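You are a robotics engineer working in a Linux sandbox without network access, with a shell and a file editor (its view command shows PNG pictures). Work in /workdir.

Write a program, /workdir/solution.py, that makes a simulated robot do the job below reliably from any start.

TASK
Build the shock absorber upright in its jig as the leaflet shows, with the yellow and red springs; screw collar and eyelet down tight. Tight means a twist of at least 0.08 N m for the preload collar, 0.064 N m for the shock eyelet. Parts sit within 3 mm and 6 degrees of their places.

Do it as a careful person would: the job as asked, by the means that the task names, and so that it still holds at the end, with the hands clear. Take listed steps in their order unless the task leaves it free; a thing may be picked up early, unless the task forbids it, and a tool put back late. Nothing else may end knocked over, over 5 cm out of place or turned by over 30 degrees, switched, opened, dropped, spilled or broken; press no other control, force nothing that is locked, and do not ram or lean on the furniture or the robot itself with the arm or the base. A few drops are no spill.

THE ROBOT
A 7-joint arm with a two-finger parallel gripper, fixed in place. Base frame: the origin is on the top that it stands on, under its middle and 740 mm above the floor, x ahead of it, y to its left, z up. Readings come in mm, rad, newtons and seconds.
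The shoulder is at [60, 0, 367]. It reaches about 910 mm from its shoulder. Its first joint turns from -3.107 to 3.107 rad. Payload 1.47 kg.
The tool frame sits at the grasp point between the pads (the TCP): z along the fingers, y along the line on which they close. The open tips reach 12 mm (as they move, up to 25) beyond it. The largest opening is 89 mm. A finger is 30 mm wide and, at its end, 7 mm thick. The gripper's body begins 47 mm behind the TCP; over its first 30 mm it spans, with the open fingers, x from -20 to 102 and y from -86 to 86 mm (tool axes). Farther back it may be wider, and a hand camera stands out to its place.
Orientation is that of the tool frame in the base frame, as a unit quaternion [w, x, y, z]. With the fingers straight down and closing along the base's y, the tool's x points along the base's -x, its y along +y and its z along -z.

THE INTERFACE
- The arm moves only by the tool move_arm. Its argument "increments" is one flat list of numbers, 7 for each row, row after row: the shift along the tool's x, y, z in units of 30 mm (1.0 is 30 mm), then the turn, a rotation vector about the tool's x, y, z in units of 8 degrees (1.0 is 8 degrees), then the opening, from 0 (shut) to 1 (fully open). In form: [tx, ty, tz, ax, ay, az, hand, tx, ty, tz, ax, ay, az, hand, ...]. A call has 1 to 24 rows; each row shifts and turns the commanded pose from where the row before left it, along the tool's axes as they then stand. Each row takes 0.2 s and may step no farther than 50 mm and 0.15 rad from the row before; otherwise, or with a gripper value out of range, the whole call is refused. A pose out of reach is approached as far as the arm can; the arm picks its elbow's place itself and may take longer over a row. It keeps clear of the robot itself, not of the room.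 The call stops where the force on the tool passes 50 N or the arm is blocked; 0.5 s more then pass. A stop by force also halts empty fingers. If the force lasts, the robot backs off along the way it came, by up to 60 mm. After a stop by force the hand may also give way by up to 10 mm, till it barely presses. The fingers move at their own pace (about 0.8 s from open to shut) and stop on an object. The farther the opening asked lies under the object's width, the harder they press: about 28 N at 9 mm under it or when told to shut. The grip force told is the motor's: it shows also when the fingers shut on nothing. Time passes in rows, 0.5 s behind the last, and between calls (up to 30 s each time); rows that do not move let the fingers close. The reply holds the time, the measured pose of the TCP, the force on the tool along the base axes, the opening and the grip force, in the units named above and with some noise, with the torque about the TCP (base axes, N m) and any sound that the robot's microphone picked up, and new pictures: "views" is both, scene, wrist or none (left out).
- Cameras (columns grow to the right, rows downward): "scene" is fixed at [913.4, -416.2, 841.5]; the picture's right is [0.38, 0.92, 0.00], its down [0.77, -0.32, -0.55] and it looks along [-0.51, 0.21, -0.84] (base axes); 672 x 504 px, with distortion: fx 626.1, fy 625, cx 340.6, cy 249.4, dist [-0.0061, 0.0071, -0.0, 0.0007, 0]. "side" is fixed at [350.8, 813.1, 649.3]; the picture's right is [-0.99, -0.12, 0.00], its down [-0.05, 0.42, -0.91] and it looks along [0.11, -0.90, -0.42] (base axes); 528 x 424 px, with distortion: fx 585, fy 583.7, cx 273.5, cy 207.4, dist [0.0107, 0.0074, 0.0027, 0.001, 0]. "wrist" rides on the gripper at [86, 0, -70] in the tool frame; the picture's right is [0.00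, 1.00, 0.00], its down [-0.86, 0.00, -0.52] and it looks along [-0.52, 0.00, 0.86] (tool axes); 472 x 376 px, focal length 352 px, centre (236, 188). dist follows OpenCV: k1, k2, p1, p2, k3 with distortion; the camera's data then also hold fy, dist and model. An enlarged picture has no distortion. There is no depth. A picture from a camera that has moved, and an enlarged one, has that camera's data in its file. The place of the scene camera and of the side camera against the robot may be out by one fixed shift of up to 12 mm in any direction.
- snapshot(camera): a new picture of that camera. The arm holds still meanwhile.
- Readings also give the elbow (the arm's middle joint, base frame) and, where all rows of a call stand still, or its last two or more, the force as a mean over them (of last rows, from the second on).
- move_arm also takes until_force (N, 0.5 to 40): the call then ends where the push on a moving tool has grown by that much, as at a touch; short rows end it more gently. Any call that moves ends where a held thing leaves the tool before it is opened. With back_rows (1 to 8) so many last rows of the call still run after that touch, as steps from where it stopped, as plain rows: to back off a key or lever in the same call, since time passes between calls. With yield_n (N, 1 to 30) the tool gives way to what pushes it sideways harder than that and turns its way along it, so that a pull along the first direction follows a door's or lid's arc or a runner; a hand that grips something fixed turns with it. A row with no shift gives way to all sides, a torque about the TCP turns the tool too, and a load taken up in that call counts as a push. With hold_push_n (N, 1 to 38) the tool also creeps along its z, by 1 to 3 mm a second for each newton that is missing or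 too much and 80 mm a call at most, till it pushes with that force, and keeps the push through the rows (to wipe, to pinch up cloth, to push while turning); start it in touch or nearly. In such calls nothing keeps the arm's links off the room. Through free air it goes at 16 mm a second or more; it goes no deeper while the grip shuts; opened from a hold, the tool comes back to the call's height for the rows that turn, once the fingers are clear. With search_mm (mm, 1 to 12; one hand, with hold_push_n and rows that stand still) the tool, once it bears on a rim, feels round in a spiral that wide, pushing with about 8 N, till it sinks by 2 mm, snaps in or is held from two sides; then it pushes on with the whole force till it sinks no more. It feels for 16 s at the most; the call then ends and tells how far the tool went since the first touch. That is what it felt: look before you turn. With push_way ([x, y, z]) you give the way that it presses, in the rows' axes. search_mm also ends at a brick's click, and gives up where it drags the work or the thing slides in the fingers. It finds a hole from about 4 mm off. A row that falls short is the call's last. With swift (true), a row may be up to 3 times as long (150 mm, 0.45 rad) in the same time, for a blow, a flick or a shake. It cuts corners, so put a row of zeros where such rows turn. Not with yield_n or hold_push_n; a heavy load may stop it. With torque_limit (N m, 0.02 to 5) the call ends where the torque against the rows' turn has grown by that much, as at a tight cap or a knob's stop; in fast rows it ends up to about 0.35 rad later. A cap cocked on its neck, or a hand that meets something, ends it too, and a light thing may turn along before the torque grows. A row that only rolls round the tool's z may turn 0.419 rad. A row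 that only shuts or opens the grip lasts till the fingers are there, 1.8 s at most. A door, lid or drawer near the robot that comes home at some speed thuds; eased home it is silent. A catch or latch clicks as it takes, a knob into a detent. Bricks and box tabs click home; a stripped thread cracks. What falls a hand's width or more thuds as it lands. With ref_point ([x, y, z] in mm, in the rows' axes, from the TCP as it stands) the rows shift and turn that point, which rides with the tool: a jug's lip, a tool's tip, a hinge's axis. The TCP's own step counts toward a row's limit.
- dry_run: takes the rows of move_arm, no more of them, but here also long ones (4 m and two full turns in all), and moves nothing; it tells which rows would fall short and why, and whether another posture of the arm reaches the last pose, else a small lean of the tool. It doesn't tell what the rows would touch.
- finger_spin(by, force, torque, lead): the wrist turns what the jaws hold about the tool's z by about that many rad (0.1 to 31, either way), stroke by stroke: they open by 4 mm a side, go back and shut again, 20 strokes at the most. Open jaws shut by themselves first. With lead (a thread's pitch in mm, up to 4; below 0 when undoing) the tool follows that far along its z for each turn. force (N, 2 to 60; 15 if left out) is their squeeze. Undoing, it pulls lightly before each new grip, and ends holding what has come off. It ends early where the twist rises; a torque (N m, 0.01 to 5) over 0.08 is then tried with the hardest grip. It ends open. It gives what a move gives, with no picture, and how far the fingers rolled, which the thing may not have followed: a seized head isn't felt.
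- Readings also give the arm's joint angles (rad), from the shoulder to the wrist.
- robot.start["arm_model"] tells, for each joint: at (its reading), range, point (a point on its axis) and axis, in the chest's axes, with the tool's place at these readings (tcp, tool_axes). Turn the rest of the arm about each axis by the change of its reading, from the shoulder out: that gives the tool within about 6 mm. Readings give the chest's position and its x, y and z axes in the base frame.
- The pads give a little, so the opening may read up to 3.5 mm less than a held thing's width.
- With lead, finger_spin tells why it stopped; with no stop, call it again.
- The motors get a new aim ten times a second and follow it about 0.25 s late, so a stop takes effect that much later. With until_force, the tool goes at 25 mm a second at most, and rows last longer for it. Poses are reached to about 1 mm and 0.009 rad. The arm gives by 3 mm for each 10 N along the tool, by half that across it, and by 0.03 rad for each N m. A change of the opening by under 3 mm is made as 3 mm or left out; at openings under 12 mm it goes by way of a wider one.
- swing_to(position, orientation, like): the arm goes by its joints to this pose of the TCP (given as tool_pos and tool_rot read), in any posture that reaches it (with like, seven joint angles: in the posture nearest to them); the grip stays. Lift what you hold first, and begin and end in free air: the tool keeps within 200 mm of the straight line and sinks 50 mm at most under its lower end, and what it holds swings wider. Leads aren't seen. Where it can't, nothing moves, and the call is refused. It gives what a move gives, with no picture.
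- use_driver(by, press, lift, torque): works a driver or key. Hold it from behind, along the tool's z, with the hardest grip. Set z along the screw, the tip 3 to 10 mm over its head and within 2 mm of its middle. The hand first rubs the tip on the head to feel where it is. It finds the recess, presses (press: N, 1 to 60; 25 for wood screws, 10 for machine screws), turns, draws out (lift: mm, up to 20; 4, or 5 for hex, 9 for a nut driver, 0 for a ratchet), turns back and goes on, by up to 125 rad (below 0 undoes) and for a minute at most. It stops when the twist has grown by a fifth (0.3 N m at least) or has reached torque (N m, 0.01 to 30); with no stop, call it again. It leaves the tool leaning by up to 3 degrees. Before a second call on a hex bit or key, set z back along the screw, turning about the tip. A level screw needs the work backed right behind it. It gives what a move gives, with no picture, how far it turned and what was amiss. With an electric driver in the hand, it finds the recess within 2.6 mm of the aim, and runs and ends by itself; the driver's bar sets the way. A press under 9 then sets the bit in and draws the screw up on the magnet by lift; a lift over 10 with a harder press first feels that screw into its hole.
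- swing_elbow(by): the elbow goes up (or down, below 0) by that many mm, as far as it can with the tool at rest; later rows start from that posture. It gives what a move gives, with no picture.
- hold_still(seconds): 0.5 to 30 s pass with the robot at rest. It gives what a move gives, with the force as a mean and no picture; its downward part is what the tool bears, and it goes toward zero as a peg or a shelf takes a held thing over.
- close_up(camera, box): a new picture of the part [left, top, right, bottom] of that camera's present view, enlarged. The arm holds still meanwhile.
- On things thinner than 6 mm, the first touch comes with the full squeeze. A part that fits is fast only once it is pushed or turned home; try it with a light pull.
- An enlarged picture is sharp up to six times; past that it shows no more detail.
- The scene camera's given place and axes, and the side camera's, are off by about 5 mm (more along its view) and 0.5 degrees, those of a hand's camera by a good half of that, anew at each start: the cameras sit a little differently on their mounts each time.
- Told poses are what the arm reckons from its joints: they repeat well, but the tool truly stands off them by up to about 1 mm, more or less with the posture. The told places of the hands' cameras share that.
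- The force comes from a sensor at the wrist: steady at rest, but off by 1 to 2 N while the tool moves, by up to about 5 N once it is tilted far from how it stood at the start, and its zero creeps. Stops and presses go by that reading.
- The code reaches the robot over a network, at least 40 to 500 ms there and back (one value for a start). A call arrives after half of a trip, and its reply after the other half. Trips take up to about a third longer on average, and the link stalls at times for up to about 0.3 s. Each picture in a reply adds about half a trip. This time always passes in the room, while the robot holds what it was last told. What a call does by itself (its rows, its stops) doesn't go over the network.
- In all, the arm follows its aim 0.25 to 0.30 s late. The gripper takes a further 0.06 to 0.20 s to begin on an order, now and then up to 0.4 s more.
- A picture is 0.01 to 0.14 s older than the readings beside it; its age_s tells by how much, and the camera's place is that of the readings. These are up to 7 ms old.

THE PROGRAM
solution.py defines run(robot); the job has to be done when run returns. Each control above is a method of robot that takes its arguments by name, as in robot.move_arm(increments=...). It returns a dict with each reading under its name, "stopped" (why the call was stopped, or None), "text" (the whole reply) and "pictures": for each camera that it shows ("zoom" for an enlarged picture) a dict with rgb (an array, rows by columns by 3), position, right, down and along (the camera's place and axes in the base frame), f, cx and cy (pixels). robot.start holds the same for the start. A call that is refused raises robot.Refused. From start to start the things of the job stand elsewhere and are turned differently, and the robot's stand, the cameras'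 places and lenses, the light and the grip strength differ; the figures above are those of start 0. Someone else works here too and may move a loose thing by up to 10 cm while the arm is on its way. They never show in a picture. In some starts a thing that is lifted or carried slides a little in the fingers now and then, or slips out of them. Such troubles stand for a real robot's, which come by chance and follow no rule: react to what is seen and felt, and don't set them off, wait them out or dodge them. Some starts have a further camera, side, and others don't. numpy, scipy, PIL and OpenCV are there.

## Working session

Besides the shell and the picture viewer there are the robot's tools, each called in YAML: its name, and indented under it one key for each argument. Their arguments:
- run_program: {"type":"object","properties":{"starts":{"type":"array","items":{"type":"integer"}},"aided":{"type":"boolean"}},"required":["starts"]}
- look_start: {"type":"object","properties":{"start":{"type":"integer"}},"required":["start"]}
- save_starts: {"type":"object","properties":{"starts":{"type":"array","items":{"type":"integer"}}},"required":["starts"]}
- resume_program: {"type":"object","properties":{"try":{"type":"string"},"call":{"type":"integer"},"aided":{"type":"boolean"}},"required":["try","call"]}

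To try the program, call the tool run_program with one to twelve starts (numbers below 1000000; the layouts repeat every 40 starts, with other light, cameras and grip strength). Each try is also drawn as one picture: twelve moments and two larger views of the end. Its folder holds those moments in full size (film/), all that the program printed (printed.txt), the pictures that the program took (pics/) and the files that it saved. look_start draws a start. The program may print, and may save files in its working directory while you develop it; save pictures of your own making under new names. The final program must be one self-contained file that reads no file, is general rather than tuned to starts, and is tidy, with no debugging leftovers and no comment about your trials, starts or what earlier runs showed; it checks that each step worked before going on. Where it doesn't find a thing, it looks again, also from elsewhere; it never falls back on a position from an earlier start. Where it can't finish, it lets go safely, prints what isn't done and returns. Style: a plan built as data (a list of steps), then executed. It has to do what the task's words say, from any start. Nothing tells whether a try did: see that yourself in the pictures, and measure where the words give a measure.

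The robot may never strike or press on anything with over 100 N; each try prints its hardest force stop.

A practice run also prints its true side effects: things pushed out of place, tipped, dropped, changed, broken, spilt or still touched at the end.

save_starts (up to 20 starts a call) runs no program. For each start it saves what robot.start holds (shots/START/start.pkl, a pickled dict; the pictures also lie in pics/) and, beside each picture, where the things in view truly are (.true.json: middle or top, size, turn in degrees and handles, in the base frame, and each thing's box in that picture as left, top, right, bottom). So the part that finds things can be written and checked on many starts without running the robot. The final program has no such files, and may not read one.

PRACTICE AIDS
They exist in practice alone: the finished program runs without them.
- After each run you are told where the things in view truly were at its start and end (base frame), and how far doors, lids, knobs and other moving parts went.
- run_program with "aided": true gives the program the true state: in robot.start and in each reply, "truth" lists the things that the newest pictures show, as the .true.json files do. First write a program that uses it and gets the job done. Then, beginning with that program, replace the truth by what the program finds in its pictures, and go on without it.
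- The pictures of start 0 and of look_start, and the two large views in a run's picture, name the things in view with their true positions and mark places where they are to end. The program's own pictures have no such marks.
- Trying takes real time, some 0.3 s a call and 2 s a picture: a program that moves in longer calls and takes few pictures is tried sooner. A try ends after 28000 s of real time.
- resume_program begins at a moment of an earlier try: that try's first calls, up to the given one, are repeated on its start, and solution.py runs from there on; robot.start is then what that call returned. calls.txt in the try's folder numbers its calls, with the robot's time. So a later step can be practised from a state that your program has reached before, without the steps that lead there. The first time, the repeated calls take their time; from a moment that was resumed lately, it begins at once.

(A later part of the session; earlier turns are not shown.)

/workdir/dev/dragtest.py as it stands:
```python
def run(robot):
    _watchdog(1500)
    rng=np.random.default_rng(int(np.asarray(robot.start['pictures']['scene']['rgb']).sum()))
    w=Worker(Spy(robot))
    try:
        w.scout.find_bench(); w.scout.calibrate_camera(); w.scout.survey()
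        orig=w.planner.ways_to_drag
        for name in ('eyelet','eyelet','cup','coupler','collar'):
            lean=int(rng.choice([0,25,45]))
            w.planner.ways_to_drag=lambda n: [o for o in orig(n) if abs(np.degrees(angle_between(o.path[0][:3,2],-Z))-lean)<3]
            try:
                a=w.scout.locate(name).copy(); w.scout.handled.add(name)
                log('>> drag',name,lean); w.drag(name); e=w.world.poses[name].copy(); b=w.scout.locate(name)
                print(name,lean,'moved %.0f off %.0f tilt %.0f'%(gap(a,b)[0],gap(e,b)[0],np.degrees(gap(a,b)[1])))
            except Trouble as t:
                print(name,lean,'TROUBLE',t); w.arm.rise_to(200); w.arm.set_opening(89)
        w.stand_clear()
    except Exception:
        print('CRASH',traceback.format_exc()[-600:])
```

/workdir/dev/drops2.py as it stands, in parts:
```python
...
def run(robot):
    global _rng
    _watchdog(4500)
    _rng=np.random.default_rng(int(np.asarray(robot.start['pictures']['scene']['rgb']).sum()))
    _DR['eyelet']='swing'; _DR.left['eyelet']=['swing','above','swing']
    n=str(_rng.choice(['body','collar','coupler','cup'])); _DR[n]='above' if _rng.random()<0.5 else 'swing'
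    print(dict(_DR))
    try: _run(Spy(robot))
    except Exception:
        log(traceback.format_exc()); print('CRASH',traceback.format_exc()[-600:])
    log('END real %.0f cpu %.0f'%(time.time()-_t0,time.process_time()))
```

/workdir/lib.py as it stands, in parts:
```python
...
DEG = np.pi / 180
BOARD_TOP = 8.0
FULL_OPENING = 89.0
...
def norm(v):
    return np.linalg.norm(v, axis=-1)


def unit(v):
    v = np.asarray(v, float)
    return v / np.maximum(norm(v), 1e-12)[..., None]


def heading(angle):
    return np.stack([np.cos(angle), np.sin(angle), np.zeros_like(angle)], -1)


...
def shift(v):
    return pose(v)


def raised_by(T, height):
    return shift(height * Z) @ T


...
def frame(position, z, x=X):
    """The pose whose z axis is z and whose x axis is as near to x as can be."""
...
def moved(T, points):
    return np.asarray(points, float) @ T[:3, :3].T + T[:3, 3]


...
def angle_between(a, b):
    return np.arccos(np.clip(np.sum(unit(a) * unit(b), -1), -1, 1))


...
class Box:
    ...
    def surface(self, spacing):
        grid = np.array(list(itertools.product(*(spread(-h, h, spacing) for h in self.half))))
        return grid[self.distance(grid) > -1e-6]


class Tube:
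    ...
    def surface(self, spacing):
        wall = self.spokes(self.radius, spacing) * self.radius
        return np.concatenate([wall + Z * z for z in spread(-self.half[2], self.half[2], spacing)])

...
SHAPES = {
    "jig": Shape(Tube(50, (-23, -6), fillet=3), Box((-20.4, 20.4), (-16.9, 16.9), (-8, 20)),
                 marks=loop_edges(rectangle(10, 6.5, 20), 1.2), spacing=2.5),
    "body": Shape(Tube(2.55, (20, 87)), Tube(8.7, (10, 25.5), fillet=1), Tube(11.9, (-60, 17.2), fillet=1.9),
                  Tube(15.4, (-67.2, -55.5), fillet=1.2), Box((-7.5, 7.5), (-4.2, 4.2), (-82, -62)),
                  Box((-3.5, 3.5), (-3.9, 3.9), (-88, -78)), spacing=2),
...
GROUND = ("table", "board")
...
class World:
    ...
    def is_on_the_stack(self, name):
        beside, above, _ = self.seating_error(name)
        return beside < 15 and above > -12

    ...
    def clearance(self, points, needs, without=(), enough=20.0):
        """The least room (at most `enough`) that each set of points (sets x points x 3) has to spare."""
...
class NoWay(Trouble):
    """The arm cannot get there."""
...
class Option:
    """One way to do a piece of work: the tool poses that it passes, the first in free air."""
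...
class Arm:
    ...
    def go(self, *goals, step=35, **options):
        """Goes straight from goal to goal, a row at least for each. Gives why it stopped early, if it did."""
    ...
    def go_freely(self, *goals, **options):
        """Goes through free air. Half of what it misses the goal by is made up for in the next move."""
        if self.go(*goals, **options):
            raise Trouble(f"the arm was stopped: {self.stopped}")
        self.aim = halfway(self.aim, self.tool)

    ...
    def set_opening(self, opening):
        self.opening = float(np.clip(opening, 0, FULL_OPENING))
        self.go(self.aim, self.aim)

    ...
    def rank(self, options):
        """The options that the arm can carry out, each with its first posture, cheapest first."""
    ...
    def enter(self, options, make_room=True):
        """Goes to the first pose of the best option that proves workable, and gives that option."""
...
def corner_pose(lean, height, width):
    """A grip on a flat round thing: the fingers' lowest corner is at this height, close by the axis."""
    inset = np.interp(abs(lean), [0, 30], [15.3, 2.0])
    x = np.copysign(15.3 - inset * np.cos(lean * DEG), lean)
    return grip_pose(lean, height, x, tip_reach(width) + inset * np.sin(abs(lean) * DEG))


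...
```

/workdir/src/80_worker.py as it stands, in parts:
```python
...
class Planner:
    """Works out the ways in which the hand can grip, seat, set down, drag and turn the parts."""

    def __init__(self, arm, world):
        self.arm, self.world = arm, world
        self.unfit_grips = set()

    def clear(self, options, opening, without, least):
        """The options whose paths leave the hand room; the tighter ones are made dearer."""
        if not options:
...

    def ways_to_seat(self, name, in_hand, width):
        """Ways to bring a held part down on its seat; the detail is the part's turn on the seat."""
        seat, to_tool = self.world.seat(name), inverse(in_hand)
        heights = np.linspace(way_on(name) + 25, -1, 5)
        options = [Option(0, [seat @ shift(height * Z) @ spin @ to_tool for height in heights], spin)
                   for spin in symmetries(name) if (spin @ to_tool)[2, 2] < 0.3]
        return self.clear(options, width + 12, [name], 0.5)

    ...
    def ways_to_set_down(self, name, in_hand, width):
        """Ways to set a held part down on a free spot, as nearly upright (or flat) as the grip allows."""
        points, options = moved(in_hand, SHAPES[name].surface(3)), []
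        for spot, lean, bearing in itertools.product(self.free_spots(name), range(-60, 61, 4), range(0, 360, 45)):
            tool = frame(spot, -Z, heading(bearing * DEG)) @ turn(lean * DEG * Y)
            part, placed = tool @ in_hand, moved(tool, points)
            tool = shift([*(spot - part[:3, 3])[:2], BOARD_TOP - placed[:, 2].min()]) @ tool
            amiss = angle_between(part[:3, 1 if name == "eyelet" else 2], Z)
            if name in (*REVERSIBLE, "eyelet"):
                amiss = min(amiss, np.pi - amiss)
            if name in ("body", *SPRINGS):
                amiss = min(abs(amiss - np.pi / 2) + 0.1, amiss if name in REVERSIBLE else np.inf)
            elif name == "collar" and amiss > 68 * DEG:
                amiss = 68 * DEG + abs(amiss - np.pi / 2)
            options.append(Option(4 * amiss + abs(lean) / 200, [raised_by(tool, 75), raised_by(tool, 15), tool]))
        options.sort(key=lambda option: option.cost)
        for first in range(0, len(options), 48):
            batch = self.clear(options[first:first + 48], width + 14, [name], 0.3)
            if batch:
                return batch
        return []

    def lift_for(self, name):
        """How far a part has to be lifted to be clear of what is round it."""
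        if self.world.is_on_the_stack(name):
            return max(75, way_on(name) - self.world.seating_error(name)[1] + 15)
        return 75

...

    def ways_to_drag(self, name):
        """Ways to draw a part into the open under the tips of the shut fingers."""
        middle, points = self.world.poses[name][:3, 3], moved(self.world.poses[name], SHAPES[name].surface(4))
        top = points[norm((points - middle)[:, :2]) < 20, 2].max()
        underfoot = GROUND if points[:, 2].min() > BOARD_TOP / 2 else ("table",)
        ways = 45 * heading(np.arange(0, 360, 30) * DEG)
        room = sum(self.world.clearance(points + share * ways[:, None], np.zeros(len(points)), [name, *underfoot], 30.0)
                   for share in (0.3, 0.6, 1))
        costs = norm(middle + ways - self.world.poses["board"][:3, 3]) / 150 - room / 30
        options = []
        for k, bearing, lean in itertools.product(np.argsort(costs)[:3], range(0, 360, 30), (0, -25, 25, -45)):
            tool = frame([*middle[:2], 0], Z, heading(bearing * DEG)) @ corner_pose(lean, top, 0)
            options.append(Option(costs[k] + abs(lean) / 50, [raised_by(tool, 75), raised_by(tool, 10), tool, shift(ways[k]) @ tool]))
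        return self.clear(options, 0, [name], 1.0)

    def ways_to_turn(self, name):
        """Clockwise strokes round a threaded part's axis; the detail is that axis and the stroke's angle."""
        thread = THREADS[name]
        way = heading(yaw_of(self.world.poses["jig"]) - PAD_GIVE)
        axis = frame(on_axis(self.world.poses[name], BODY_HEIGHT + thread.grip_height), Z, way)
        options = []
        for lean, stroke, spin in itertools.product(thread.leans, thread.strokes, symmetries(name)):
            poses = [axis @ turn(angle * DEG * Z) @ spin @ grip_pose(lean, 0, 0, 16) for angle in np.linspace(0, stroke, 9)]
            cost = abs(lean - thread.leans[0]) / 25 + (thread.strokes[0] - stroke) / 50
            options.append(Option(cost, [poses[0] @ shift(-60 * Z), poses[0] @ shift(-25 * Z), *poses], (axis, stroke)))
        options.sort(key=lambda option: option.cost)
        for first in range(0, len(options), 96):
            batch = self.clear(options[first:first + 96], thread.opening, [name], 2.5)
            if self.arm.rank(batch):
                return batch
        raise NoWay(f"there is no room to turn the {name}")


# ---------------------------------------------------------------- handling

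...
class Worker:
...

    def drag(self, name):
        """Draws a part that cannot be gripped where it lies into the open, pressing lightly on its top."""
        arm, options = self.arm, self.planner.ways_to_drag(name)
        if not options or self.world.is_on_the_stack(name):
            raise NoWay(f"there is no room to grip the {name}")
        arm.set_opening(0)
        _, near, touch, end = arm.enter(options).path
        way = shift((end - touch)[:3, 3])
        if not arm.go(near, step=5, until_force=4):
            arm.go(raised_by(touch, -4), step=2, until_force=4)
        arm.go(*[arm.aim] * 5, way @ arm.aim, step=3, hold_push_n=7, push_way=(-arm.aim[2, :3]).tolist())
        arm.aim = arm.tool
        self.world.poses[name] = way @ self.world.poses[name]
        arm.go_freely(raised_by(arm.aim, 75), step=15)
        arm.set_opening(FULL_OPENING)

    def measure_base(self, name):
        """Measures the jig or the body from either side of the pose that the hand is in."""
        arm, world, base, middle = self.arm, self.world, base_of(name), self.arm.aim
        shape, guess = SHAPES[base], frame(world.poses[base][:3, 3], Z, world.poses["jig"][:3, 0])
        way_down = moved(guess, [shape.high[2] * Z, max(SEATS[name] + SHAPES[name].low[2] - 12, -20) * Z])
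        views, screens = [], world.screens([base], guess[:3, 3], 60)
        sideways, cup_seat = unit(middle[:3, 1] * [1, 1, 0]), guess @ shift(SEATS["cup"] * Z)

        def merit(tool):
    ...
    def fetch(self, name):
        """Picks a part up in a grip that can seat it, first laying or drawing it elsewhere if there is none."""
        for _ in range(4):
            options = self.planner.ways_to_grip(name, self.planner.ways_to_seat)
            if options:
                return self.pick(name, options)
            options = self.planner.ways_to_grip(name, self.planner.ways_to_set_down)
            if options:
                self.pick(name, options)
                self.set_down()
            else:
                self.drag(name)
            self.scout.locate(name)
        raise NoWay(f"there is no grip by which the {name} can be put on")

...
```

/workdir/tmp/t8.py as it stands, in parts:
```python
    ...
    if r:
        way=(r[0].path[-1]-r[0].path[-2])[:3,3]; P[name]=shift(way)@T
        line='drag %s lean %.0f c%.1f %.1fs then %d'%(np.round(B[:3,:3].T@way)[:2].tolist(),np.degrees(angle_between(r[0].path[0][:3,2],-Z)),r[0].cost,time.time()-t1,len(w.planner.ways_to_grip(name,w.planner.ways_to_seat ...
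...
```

run_program:
  starts: [1,2,4,5]
  aided: true

```text
start 1: the program ran to its end; ended at 429 s after 250 calls; force stops 0; side effects: none; picture: runs/044_start1/film.png
truly, at the start (base frame, mm): shock body middle [678.0, 186.0, 26.0], turned -90.0 degrees; short spring middle [415.0, 274.0, 22.0], turned -87.0 degrees; spring coupler middle [519.0, -21.0, 15.0], turned -38.0 degrees; long red spring middle [295.0, -12.0, 43.0], turned 62.0 degrees; spring cup middle [334.0, 251.0, 15.0], turned -134.0 degrees; preload collar middle [764.0, 254.0, 15.0], turned -180.0 degrees; shock eyelet middle [422.0, 15.0, 14.0], turned 43.0 degrees; long green spring middle [290.0, 50.0, 43.0], turned 180.0 degrees; shock kit board middle [500.0, 110.0, 12.0], turned 180.0 degrees
truly, at the end (base frame, mm): shock body middle [678.0, 186.0, 26.0], turned -90.0 degrees; short spring middle [415.0, 274.0, 22.0], turned -87.0 degrees; spring coupler middle [556.0, -23.0, 15.0], turned -34.0 degrees; long red spring middle [295.0, -12.0, 43.0], turned 62.0 degrees; spring cup middle [333.0, 264.0, 13.0], turned -142.0 degrees; preload collar middle [728.0, 275.0, 11.0], turned -175.0 degrees; shock eyelet middle [401.0, 59.0, 14.0], turned 1.0 degrees; shock kit board middle [500.0, 110.0, 12.0], turned 180.0 degrees; shock jig middle [500.0, 75.0, 28.0], turned 180.0 degrees
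eyelet 0 moved 27 off 24 tilt 97
eyelet 0 moved 42 off 19 tilt 161
cup 45 moved 13 off 32 tilt 42
coupler 25 moved 38 off 8 tilt 2
collar 45 moved 42 off 5 tilt 15

start 2: the program ran to its end; ended at 290 s after 179 calls; force stops 0; side effects: none; picture: runs/044_start2/film.png
truly, at the start (base frame, mm): shock body middle [611.0, -348.0, 26.0], turned -135.0 degrees; short spring middle [644.0, -293.0, 26.0], turned 48.0 degrees; spring coupler middle [315.0, -343.0, 15.0], turned -35.0 degrees; long red spring middle [575.0, -233.0, 43.0], turned 24.0 degrees; spring cup middle [277.0, -115.0, 15.0], turned -36.0 degrees; preload collar middle [534.0, -161.0, 14.0], turned 27.0 degrees; shock eyelet middle [317.0, -47.0, 14.0], turned -107.0 degrees; shock leaflet middle [222.0, -473.0, 133.0], turned 139.0 degrees; shock jig middle [407.0, -300.0, 28.0], turned 135.0 degrees; long green spring middle [240.0, -170.0, 43.0], turned 135.0 degrees; shock kit board middle [431.0, -276.0, 12.0], turned 135.0 degrees
truly, at the end (base frame, mm): shock body middle [611.0, -348.0, 26.0], turned -135.0 degrees; short spring middle [644.0, -293.0, 26.0], turned 48.0 degrees; spring coupler middle [336.0, -372.0, 15.0], turned -48.0 degrees; long red spring middle [575.0, -233.0, 43.0], turned 24.0 degrees; spring cup middle [277.0, -116.0, 15.0], turned -33.0 degrees; preload collar middle [569.0, -141.0, 7.0], turned 28.0 degrees; shock eyelet middle [317.0, -47.0, 14.0], turned -107.0 degrees; shock kit board middle [431.0, -276.0, 12.0], turned 135.0 degrees; shock jig middle [407.0, -300.0, 28.0], turned 135.0 degrees
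eyelet 0 TROUBLE there is no room to grip the eyelet
eyelet 45 TROUBLE there is no room to grip the eyelet
cup 45 moved 1 off 44 tilt 0
coupler 45 moved 35 off 10 tilt 3
collar 25 moved 41 off 8 tilt 24

start 4: the program ran to its end; ended at 458 s after 264 calls; force stops 0; side effects: none; picture: runs/044_start4/film.png
truly, at the start (base frame, mm): shock body middle [678.0, 136.0, 26.0], turned -90.0 degrees; short spring middle [608.0, 225.0, 22.0], turned -148.0 degrees; spring coupler middle [564.0, -103.0, 11.0], turned -34.0 degrees; long red spring middle [695.0, -78.0, 43.0], turned 80.0 degrees; spring cup middle [368.0, 51.0, 15.0], turned 123.0 degrees; preload collar middle [650.0, 46.0, 15.0], turned -171.0 degrees; shock eyelet middle [448.0, 223.0, 8.0], turned 61.0 degrees; shock kit board middle [500.0, 60.0, 12.0], turned 180.0 degrees; long green spring middle [290.0, 0.0, 43.0], turned 180.0 degrees; shock jig middle [500.0, 25.0, 28.0], turned 180.0 degrees
truly, at the end (base frame, mm): shock body middle [678.0, 136.0, 26.0], turned -90.0 degrees; short spring middle [608.0, 225.0, 22.0], turned -148.0 degrees; spring coupler middle [570.0, -109.0, 7.0], turned -59.0 degrees; long red spring middle [695.0, -78.0, 43.0], turned 80.0 degrees; spring cup middle [370.0, 52.0, 15.0], turned 123.0 degrees; preload collar middle [646.0, 46.0, 15.0], turned -171.0 degrees; shock eyelet middle [448.0, 223.0, 8.0], turned 63.0 degrees; shock jig middle [500.0, 25.0, 28.0], turned 180.0 degrees; shock kit board middle [500.0, 60.0, 12.0], turned 180.0 degrees; shock leaflet middle [540.0, -289.0, 133.0], turned -178.0 degrees; long green spring middle [290.0, 0.0, 43.0], turned 180.0 degrees
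eyelet 25 moved 1 off 44 tilt 1
eyelet 0 moved 1 off 45 tilt 180
cup 45 moved 2 off 43 tilt 6
coupler 25 moved 10 off 44 tilt 20
collar 0 moved 4 off 41 tilt 1

start 5: the program ran to its end; ended at 528 s after 266 calls; force stops 0; side effects: none; picture: runs/044_start5/film.png
truly, at the start (base frame, mm): shock body middle [578.0, 186.0, 26.0], turned -90.0 degrees; short spring middle [608.0, -30.0, 26.0], turned 171.0 degrees; spring coupler middle [535.0, 121.0, 15.0], turned 131.0 degrees; long red spring middle [199.0, 145.0, 43.0], turned -45.0 degrees; spring cup middle [487.0, -38.0, 15.0], turned 153.0 degrees; preload collar middle [230.0, 210.0, 15.0], turned -158.0 degrees; shock eyelet middle [343.0, 252.0, 14.0], turned 65.0 degrees; shock leaflet middle [376.0, -229.0, 133.0], turned 171.0 degrees; shock jig middle [400.0, 75.0, 28.0], turned 180.0 degrees; shock kit board middle [400.0, 110.0, 12.0], turned 180.0 degrees; long green spring middle [190.0, 50.0, 43.0], turned 180.0 degrees
truly, at the end (base frame, mm): shock body middle [578.0, 186.0, 26.0], turned -90.0 degrees; short spring middle [608.0, -30.0, 26.0], turned 171.0 degrees; spring coupler middle [512.0, 112.0, 26.0], turned 88.0 degrees; long red spring middle [199.0, 145.0, 43.0], turned -45.0 degrees; spring cup middle [488.0, -47.0, 12.0], turned 159.0 degrees; preload collar middle [252.0, 250.0, 15.0], turned -161.0 degrees; shock eyelet middle [343.0, 252.0, 14.0], turned 68.0 degrees; long green spring middle [190.0, 50.0, 43.0], turned 180.0 degrees; shock kit board middle [400.0, 110.0, 12.0], turned 180.0 degrees; shock jig middle [400.0, 75.0, 28.0], turned 180.0 degrees
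eyelet 45 moved 0 off 45 tilt 179
eyelet 0 moved 0 off 45 tilt 2
cup 25 moved 10 off 54 tilt 30
coupler 0 moved 27 off 27 tilt 120
collar 45 moved 45 off 1 tilt 3
```

```bash
cd /workdir && python3 - <<'EOF'
p='src/80_worker.py'; s=open(p).read()
old=s[s.index("    def ways_to_drag"):s.index("    def ways_to_turn")]
new='''    def ways_to_shove(self, name):
        """Ways to push a part into the open with the tips of the shut fingers; the detail is the part's shift."""
        world, options = self.world, []
        middle, points = world.poses[name][:3, 3], moved(world.poses[name], SHAPES[name].surface(4))
        lowest = points[:, 2].min()
        underfoot = GROUND if lowest > BOARD_TOP / 2 else ("table",)
        for way in heading(np.arange(0, 360, 15) * DEG):
            track = points + np.outer((10, 25, 45), way)[:, None]
            room = world.clearance(track, np.zeros(len(points)), [name, *underfoot], 30.0)
            cost = norm(middle + 45 * way - world.poses["board"][:3, 3]) / 150 - room.mean() / 10
            behind = middle + way * (((points - middle) @ way).min() - 15)
            for side, lean in itertools.product((1, -1), (0, -25, 25, -45)) if room.min() > -2 else ():
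                tool = frame([*behind[:2], 0], Z, side * np.cross(Z, way)) @ corner_pose(lean, lowest + 4, 0)
                path = [raised_by(tool, 75), raised_by(tool, 20), *(shift(length * way) @ tool for length in (0, 18, 36, 53))]
                options.append(Option(cost + abs(lean) / 50, path, 45 * way))
        return self.clear(options, 0, [name], 1.0)

'''
s=s.replace(old,new)
old=s[s.index("    def drag"):s.index("    def measure_base")]
new='''    def shove(self, name):
        """Pushes a part that cannot be gripped where it lies into the open."""
        arm, options = self.arm, self.planner.ways_to_shove(name)
        if not options or self.world.is_on_the_stack(name):
            raise NoWay(f"there is no room to grip the {name}")
        arm.set_opening(0)
        option = arm.enter(options)
        if not arm.go(*option.path[1:], step=4, until_force=5):
            self.world.poses[name] = shift(option.detail) @ self.world.poses[name]
        arm.go_freely(shift(-3 * unit(option.detail)) @ arm.aim, raised_by(arm.aim, 75), step=15)
        arm.set_opening(FULL_OPENING)

'''
s=s.replace(old,new).replace("self.drag(name)","self.shove(name)").replace("set down, drag and turn","set down, shove and turn").replace("first laying or drawing it elsewhere","first laying or pushing it elsewhere")
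open(p,'w').write(s)
EOF
sed -i 's/ways_to_drag/ways_to_shove/g; s/w\.drag(/w.shove(/' dev/dragtest.py tmp/t8.py
sed -i 's/way=(r\[0\].path\[-1\]-r\[0\].path\[-2\])\[:3,3\]/way=r[0].detail/; s/<240/<150/' tmp/t8.py
python3 build.py
(OMP_NUM_THREADS=1 python3 tmp/t8.py 1 > tmp/o1.txt 2>&1 &  OMP_NUM_THREADS=1 python3 tmp/t8.py 2 > tmp/o2.txt 2>&1; wait); cat tmp/o1.txt tmp/o2.txt | tail -40
```

```text
29 eyelet rim jig [57.0, 37.0] z 31 drag [23.0, 39.0] lean 45 c2.2 3.0s then 16
3 eyelet flat green [244.0, 54.0] z 14 NONE
0 eyelet rim jig [-32.0, 72.0] z 31 drag [-43.0, -12.0] lean 45 c2.2 3.4s then 6
cases 20
32 eyelet flat green [216.0, 23.0] z 14 NONE
27 eyelet flat fit [-185.0, -79.0] z 14 NONE
22 eyelet flat fit [-197.0, -76.0] z 14 drag [0.0, 45.0] lean 0 c2.1 1.1s then 8
26 eyelet rim fit [-197.0, -71.0] z 18 drag [0.0, 45.0] lean 0 c2.0 1.4s then 3
3 eyelet rim jig [45.0, 39.0] z 32 drag [-0.0, -45.0] lean 25 c5.7 2.9s then 12
cases 25
```

```bash
cd /workdir && python3 - <<'EOF'
p='src/80_worker.py'; s=open(p).read()
old=s[s.index("            cost = norm(middle + 45 * way"):s.index("    def ways_to_turn")]
new='''            if room.min() < -2:
                continue
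            cost = norm(middle + 45 * way - world.poses["board"][:3, 3]) / 150 - room.mean() / 10
            behind, across = middle + way * (((points - middle) @ way).min() - 15), np.cross(Z, way)
            for side, lean, aside in itertools.product((1, -1), (0, -25, 25, -45), (0, -11, 11)):
                tool = frame((behind + aside * across) * [1, 1, 0], Z, side * across) @ corner_pose(lean, lowest + 4, 0)
                path = [raised_by(tool, 75), raised_by(tool, 20), *(shift(length * way) @ tool for length in (0, 18, 36, 53))]
                options.append(Option(cost + abs(lean) / 50 + abs(aside) / 10, path, 45 * way))
        return self.cheapest_clear(options, 0, [name], 1.0)

'''
s=s.replace(old,new)
s=s.replace('''    def ways_to_seat(self, name, in_hand, width):
''','''    def cheapest_clear(self, options, opening, without, least):
        """Of many options, some of the cheapest that leave the hand room and are within reach."""
        options = sorted(options, key=lambda option: option.cost)
        for first in range(0, len(options), 96):
            batch = self.clear(options[first:first + 96], opening, without, least)
            if self.arm.rank(batch):
                return batch
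        return []

    def ways_to_seat(self, name, in_hand, width):
''')
old=s[s.index("        options.sort(key=lambda option: option.cost)\n        for first in range(0, len(options), 96):\n            batch = self.clear(options[first:first + 96], thread.opening"):s.index("# ---------------------------------------------------------------- handling")]
s=s.replace(old,'''        return self.cheapest_clear(options, thread.opening, [name], 2.5)


''')
open(p,'w').write(s)
EOF
python3 build.py; sed -n '/def ways_to_shove/,/handling/p' src/80_worker.py
(OMP_NUM_THREADS=1 python3 tmp/t8.py 1 > tmp/o1.txt 2>&1 &  OMP_NUM_THREADS=1 python3 tmp/t8.py 2 > tmp/o2.txt 2>&1; wait); cat tmp/o1.txt tmp/o2.txt | tail -40
python3 - <<'EOF'
p='/workdir/dev/dragtest.py'; s=open(p).read()
s=s.replace("""            w.planner.ways_to_shove=lambda n: [o for o in orig(n) if abs(np.degrees(angle_between(o.path[0][:3,2],-Z))-lean)<3]
""","")
open(p,'w').write(s)
EOF
python3 build.py dev/hooks.py dev/dragtest.py
```

```text
    def ways_to_shove(self, name):
        """Ways to push a part into the open with the tips of the shut fingers; the detail is the part's shift."""
        world, options = self.world, []
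        middle, points = world.poses[name][:3, 3], moved(world.poses[name], SHAPES[name].surface(4))
        lowest = points[:, 2].min()
        underfoot = GROUND if lowest > BOARD_TOP / 2 else ("table",)
        for way in heading(np.arange(0, 360, 15) * DEG):
            track = points + np.outer((10, 25, 45), way)[:, None]
            room = world.clearance(track, np.zeros(len(points)), [name, *underfoot], 30.0)
            if room.min() < -2:
                continue
            cost = norm(middle + 45 * way - world.poses["board"][:3, 3]) / 150 - room.mean() / 10
            behind, across = middle + way * (((points - middle) @ way).min() - 15), np.cross(Z, way)
            for side, lean, aside in itertools.product((1, -1), (0, -25, 25, -45), (0, -11, 11)):
                tool = frame((behind + aside * across) * [1, 1, 0], Z, side * across) @ corner_pose(lean, lowest + 4, 0)
                path = [raised_by(tool, 75), raised_by(tool, 20), *(shift(length * way) @ tool for length in (0, 18, 36, 53))]
                options.append(Option(cost + abs(lean) / 50 + abs(aside) / 10, path, 45 * way))
        return self.cheapest_clear(options, 0, [name], 1.0)

    def ways_to_turn(self, name):
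        """Clockwise strokes round a threaded part's axis; the detail is that axis and the stroke's angle."""
        thread = THREADS[name]
        way = heading(yaw_of(self.world.poses["jig"]) - PAD_GIVE)
        axis = frame(on_axis(self.world.poses[name], BODY_HEIGHT + thread.grip_height), Z, way)
        options = []
        for lean, stroke, spin in itertools.product(thread.leans, thread.strokes, symmetries(name)):
            poses = [axis @ turn(angle * DEG * Z) @ spin @ grip_pose(lean, 0, 0, 16) for angle in np.linspace(0, stroke, 9)]
            cost = abs(lean - thread.leans[0]) / 25 + (thread.strokes[0] - stroke) / 50
            options.append(Option(cost, [poses[0] @ shift(-60 * Z), poses[0] @ shift(-25 * Z), *poses], (axis, stroke)))
        return self.cheapest_clear(options, thread.opening, [name], 2.5)


# ---------------------------------------------------------------- handling
29 eyelet rim jig [57.0, 37.0] z 31 drag [23.0, 39.0] lean 25 c2.6 2.3s then 16
3 eyelet flat green [244.0, 54.0] z 14 NONE
0 eyelet rim jig [-32.0, 72.0] z 31 drag [-43.0, -12.0] lean 45 c2.2 3.8s then 6
cases 20
32 eyelet flat green [216.0, 23.0] z 14 NONE
27 eyelet flat fit [-185.0, -79.0] z 14 NONE
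22 eyelet flat fit [-197.0, -76.0] z 14 drag [0.0, 45.0] lean 0 c2.1 2.0s then 8
26 eyelet rim fit [-197.0, -71.0] z 18 drag [0.0, 45.0] lean 0 c2.0 2.0s then 3
3 eyelet rim jig [45.0, 39.0] z 32 drag [-0.0, -45.0] lean 25 c5.7 2.4s then 12
cases 24
```

run_program:
  starts: [1,2,4,5]
  aided: true

```text
start 1: the program ran to its end; ended at 340 s after 190 calls; force stops 0; side effects: none; picture: runs/045_start1/film.png
truly, at the start (base frame, mm): shock body middle [678.0, 186.0, 26.0], turned -90.0 degrees; short spring middle [415.0, 274.0, 22.0], turned -87.0 degrees; spring coupler middle [519.0, -21.0, 15.0], turned -38.0 degrees; long red spring middle [295.0, -12.0, 43.0], turned 62.0 degrees; spring cup middle [334.0, 251.0, 15.0], turned -134.0 degrees; preload collar middle [764.0, 254.0, 15.0], turned -180.0 degrees; shock eyelet middle [422.0, 15.0, 14.0], turned 43.0 degrees; long green spring middle [290.0, 50.0, 43.0], turned 180.0 degrees; shock kit board middle [500.0, 110.0, 12.0], turned 180.0 degrees
truly, at the end (base frame, mm): shock body middle [678.0, 186.0, 26.0], turned -90.0 degrees; short spring middle [415.0, 274.0, 22.0], turned -87.0 degrees; spring coupler middle [451.0, -6.0, 15.0], turned -33.0 degrees; long red spring middle [295.0, -12.0, 43.0], turned 62.0 degrees; spring cup middle [302.0, 277.0, 8.0], turned -96.0 degrees; preload collar middle [735.0, 282.0, 7.0], turned -176.0 degrees; shock eyelet middle [388.0, 94.0, 14.0], turned 67.0 degrees; shock kit board middle [500.0, 110.0, 12.0], turned 180.0 degrees; shock jig middle [500.0, 75.0, 28.0], turned 180.0 degrees
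eyelet 45 moved 44 off 1 tilt 178
eyelet 45 moved 44 off 1 tilt 178
cup 0 moved 41 off 9 tilt 9
coupler 0 moved 69 off 59 tilt 4
collar 45 moved 41 off 13 tilt 3

start 2: the program ran to its end; ended at 242 s after 132 calls; force stops 0; side effects: none; picture: runs/045_start2/film.png
truly, at the start (base frame, mm): shock body middle [611.0, -348.0, 26.0], turned -135.0 degrees; short spring middle [644.0, -293.0, 26.0], turned 48.0 degrees; spring coupler middle [315.0, -343.0, 15.0], turned -35.0 degrees; long red spring middle [575.0, -233.0, 43.0], turned 24.0 degrees; spring cup middle [277.0, -115.0, 15.0], turned -36.0 degrees; preload collar middle [534.0, -161.0, 14.0], turned 27.0 degrees; shock eyelet middle [317.0, -47.0, 14.0], turned -107.0 degrees; shock leaflet middle [222.0, -473.0, 133.0], turned 139.0 degrees; shock jig middle [407.0, -300.0, 28.0], turned 135.0 degrees; long green spring middle [240.0, -170.0, 43.0], turned 135.0 degrees; shock kit board middle [431.0, -276.0, 12.0], turned 135.0 degrees
truly, at the end (base frame, mm): shock body middle [611.0, -348.0, 26.0], turned -135.0 degrees; short spring middle [644.0, -293.0, 26.0], turned 48.0 degrees; spring coupler middle [302.0, -300.0, 15.0], turned -28.0 degrees; long red spring middle [575.0, -233.0, 43.0], turned 24.0 degrees; spring cup middle [256.0, -76.0, 15.0], turned -45.0 degrees; preload collar middle [571.0, -185.0, 11.0], turned 35.0 degrees; shock eyelet middle [316.0, -47.0, 14.0], turned -107.0 degrees; shock kit board middle [431.0, -276.0, 12.0], turned 135.0 degrees; shock jig middle [407.0, -300.0, 28.0], turned 135.0 degrees
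eyelet 45 TROUBLE there is no room to grip the eyelet
eyelet 45 TROUBLE there is no room to grip the eyelet
cup 45 moved 44 off 2 tilt 5
coupler 0 moved 45 off 2 tilt 4
collar 0 moved 44 off 10 tilt 9

start 4: the program ran to its end; ended at 349 s after 183 calls; force stops 0; side effects: none; picture: runs/045_start4/film.png
truly, at the start (base frame, mm): shock body middle [678.0, 136.0, 26.0], turned -90.0 degrees; short spring middle [608.0, 225.0, 22.0], turned -148.0 degrees; spring coupler middle [564.0, -103.0, 11.0], turned -34.0 degrees; long red spring middle [695.0, -78.0, 43.0], turned 80.0 degrees; spring cup middle [368.0, 51.0, 15.0], turned 123.0 degrees; preload collar middle [650.0, 46.0, 15.0], turned -171.0 degrees; shock eyelet middle [448.0, 223.0, 8.0], turned 61.0 degrees; shock kit board middle [500.0, 60.0, 12.0], turned 180.0 degrees; long green spring middle [290.0, 0.0, 43.0], turned 180.0 degrees; shock jig middle [500.0, 25.0, 28.0], turned 180.0 degrees
truly, at the end (base frame, mm): shock body middle [678.0, 136.0, 26.0], turned -90.0 degrees; short spring middle [608.0, 225.0, 22.0], turned -148.0 degrees; spring coupler middle [519.0, -107.0, 9.0], turned -45.0 degrees; long red spring middle [695.0, -78.0, 43.0], turned 80.0 degrees; spring cup middle [359.0, 130.0, 15.0], turned 127.0 degrees; preload collar middle [608.0, 59.0, 15.0], turned 180.0 degrees; shock eyelet middle [447.0, 221.0, 6.0], turned 84.0 degrees; shock jig middle [500.0, 25.0, 28.0], turned 180.0 degrees; shock kit board middle [500.0, 60.0, 12.0], turned 180.0 degrees; long green spring middle [290.0, 0.0, 43.0], turned 180.0 degrees
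eyelet 0 moved 44 off 2 tilt 152
eyelet 0 moved 45 off 2 tilt 179
cup 45 moved 80 off 63 tilt 4
coupler 45 moved 45 off 5 tilt 12
collar 45 moved 44 off 2 tilt 5

start 5: the program ran to its end; ended at 328 s after 151 calls; force stops 0; side effects: none; picture: runs/045_start5/film.png
truly, at the start (base frame, mm): shock body middle [578.0, 186.0, 26.0], turned -90.0 degrees; short spring middle [608.0, -30.0, 26.0], turned 171.0 degrees; spring coupler middle [535.0, 121.0, 15.0], turned 131.0 degrees; long red spring middle [199.0, 145.0, 43.0], turned -45.0 degrees; spring cup middle [487.0, -38.0, 15.0], turned 153.0 degrees; preload collar middle [230.0, 210.0, 15.0], turned -158.0 degrees; shock eyelet middle [343.0, 252.0, 14.0], turned 65.0 degrees; shock leaflet middle [376.0, -229.0, 133.0], turned 171.0 degrees; shock jig middle [400.0, 75.0, 28.0], turned 180.0 degrees; shock kit board middle [400.0, 110.0, 12.0], turned 180.0 degrees; long green spring middle [190.0, 50.0, 43.0], turned 180.0 degrees
truly, at the end (base frame, mm): shock body middle [578.0, 186.0, 26.0], turned -90.0 degrees; short spring middle [608.0, -30.0, 26.0], turned 171.0 degrees; spring coupler middle [492.0, 132.0, 15.0], turned 120.0 degrees; long red spring middle [199.0, 145.0, 43.0], turned -45.0 degrees; spring cup middle [476.0, 4.0, 15.0], turned 150.0 degrees; preload collar middle [227.0, 253.0, 15.0], turned -159.0 degrees; shock eyelet middle [351.0, 241.0, 14.0], turned 93.0 degrees; long green spring middle [190.0, 50.0, 43.0], turned 180.0 degrees; shock kit board middle [400.0, 110.0, 12.0], turned 180.0 degrees; shock jig middle [400.0, 75.0, 28.0], turned 180.0 degrees
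eyelet 25 moved 11 off 11 tilt 54
eyelet 25 moved 8 off 8 tilt 55
cup 0 moved 44 off 2 tilt 8
coupler 0 moved 44 off 1 tilt 0
collar 0 moved 43 off 4 tilt 1
```

```bash
cd /workdir && python3 - <<'EOF'
p='src/80_worker.py'; s=open(p).read()
old=s[s.index("        options.sort(key=lambda option: option.cost)\n        for first in range(0, len(options), 48):"):s.index("    def lift_for")]
print(old)
EOF
rm -rf tmp/src_046; cp -r src tmp/src_046; sed -i 's/_watchdog(4500)/_watchdog(3900)/' dev/drops2.py; python3 build.py dev/hooks.py dev/drops2.py
```

```text
        options.sort(key=lambda option: option.cost)
        for first in range(0, len(options), 48):
            batch = self.clear(options[first:first + 48], width + 14, [name], 0.3)
            if batch:
                return batch
        return []
```

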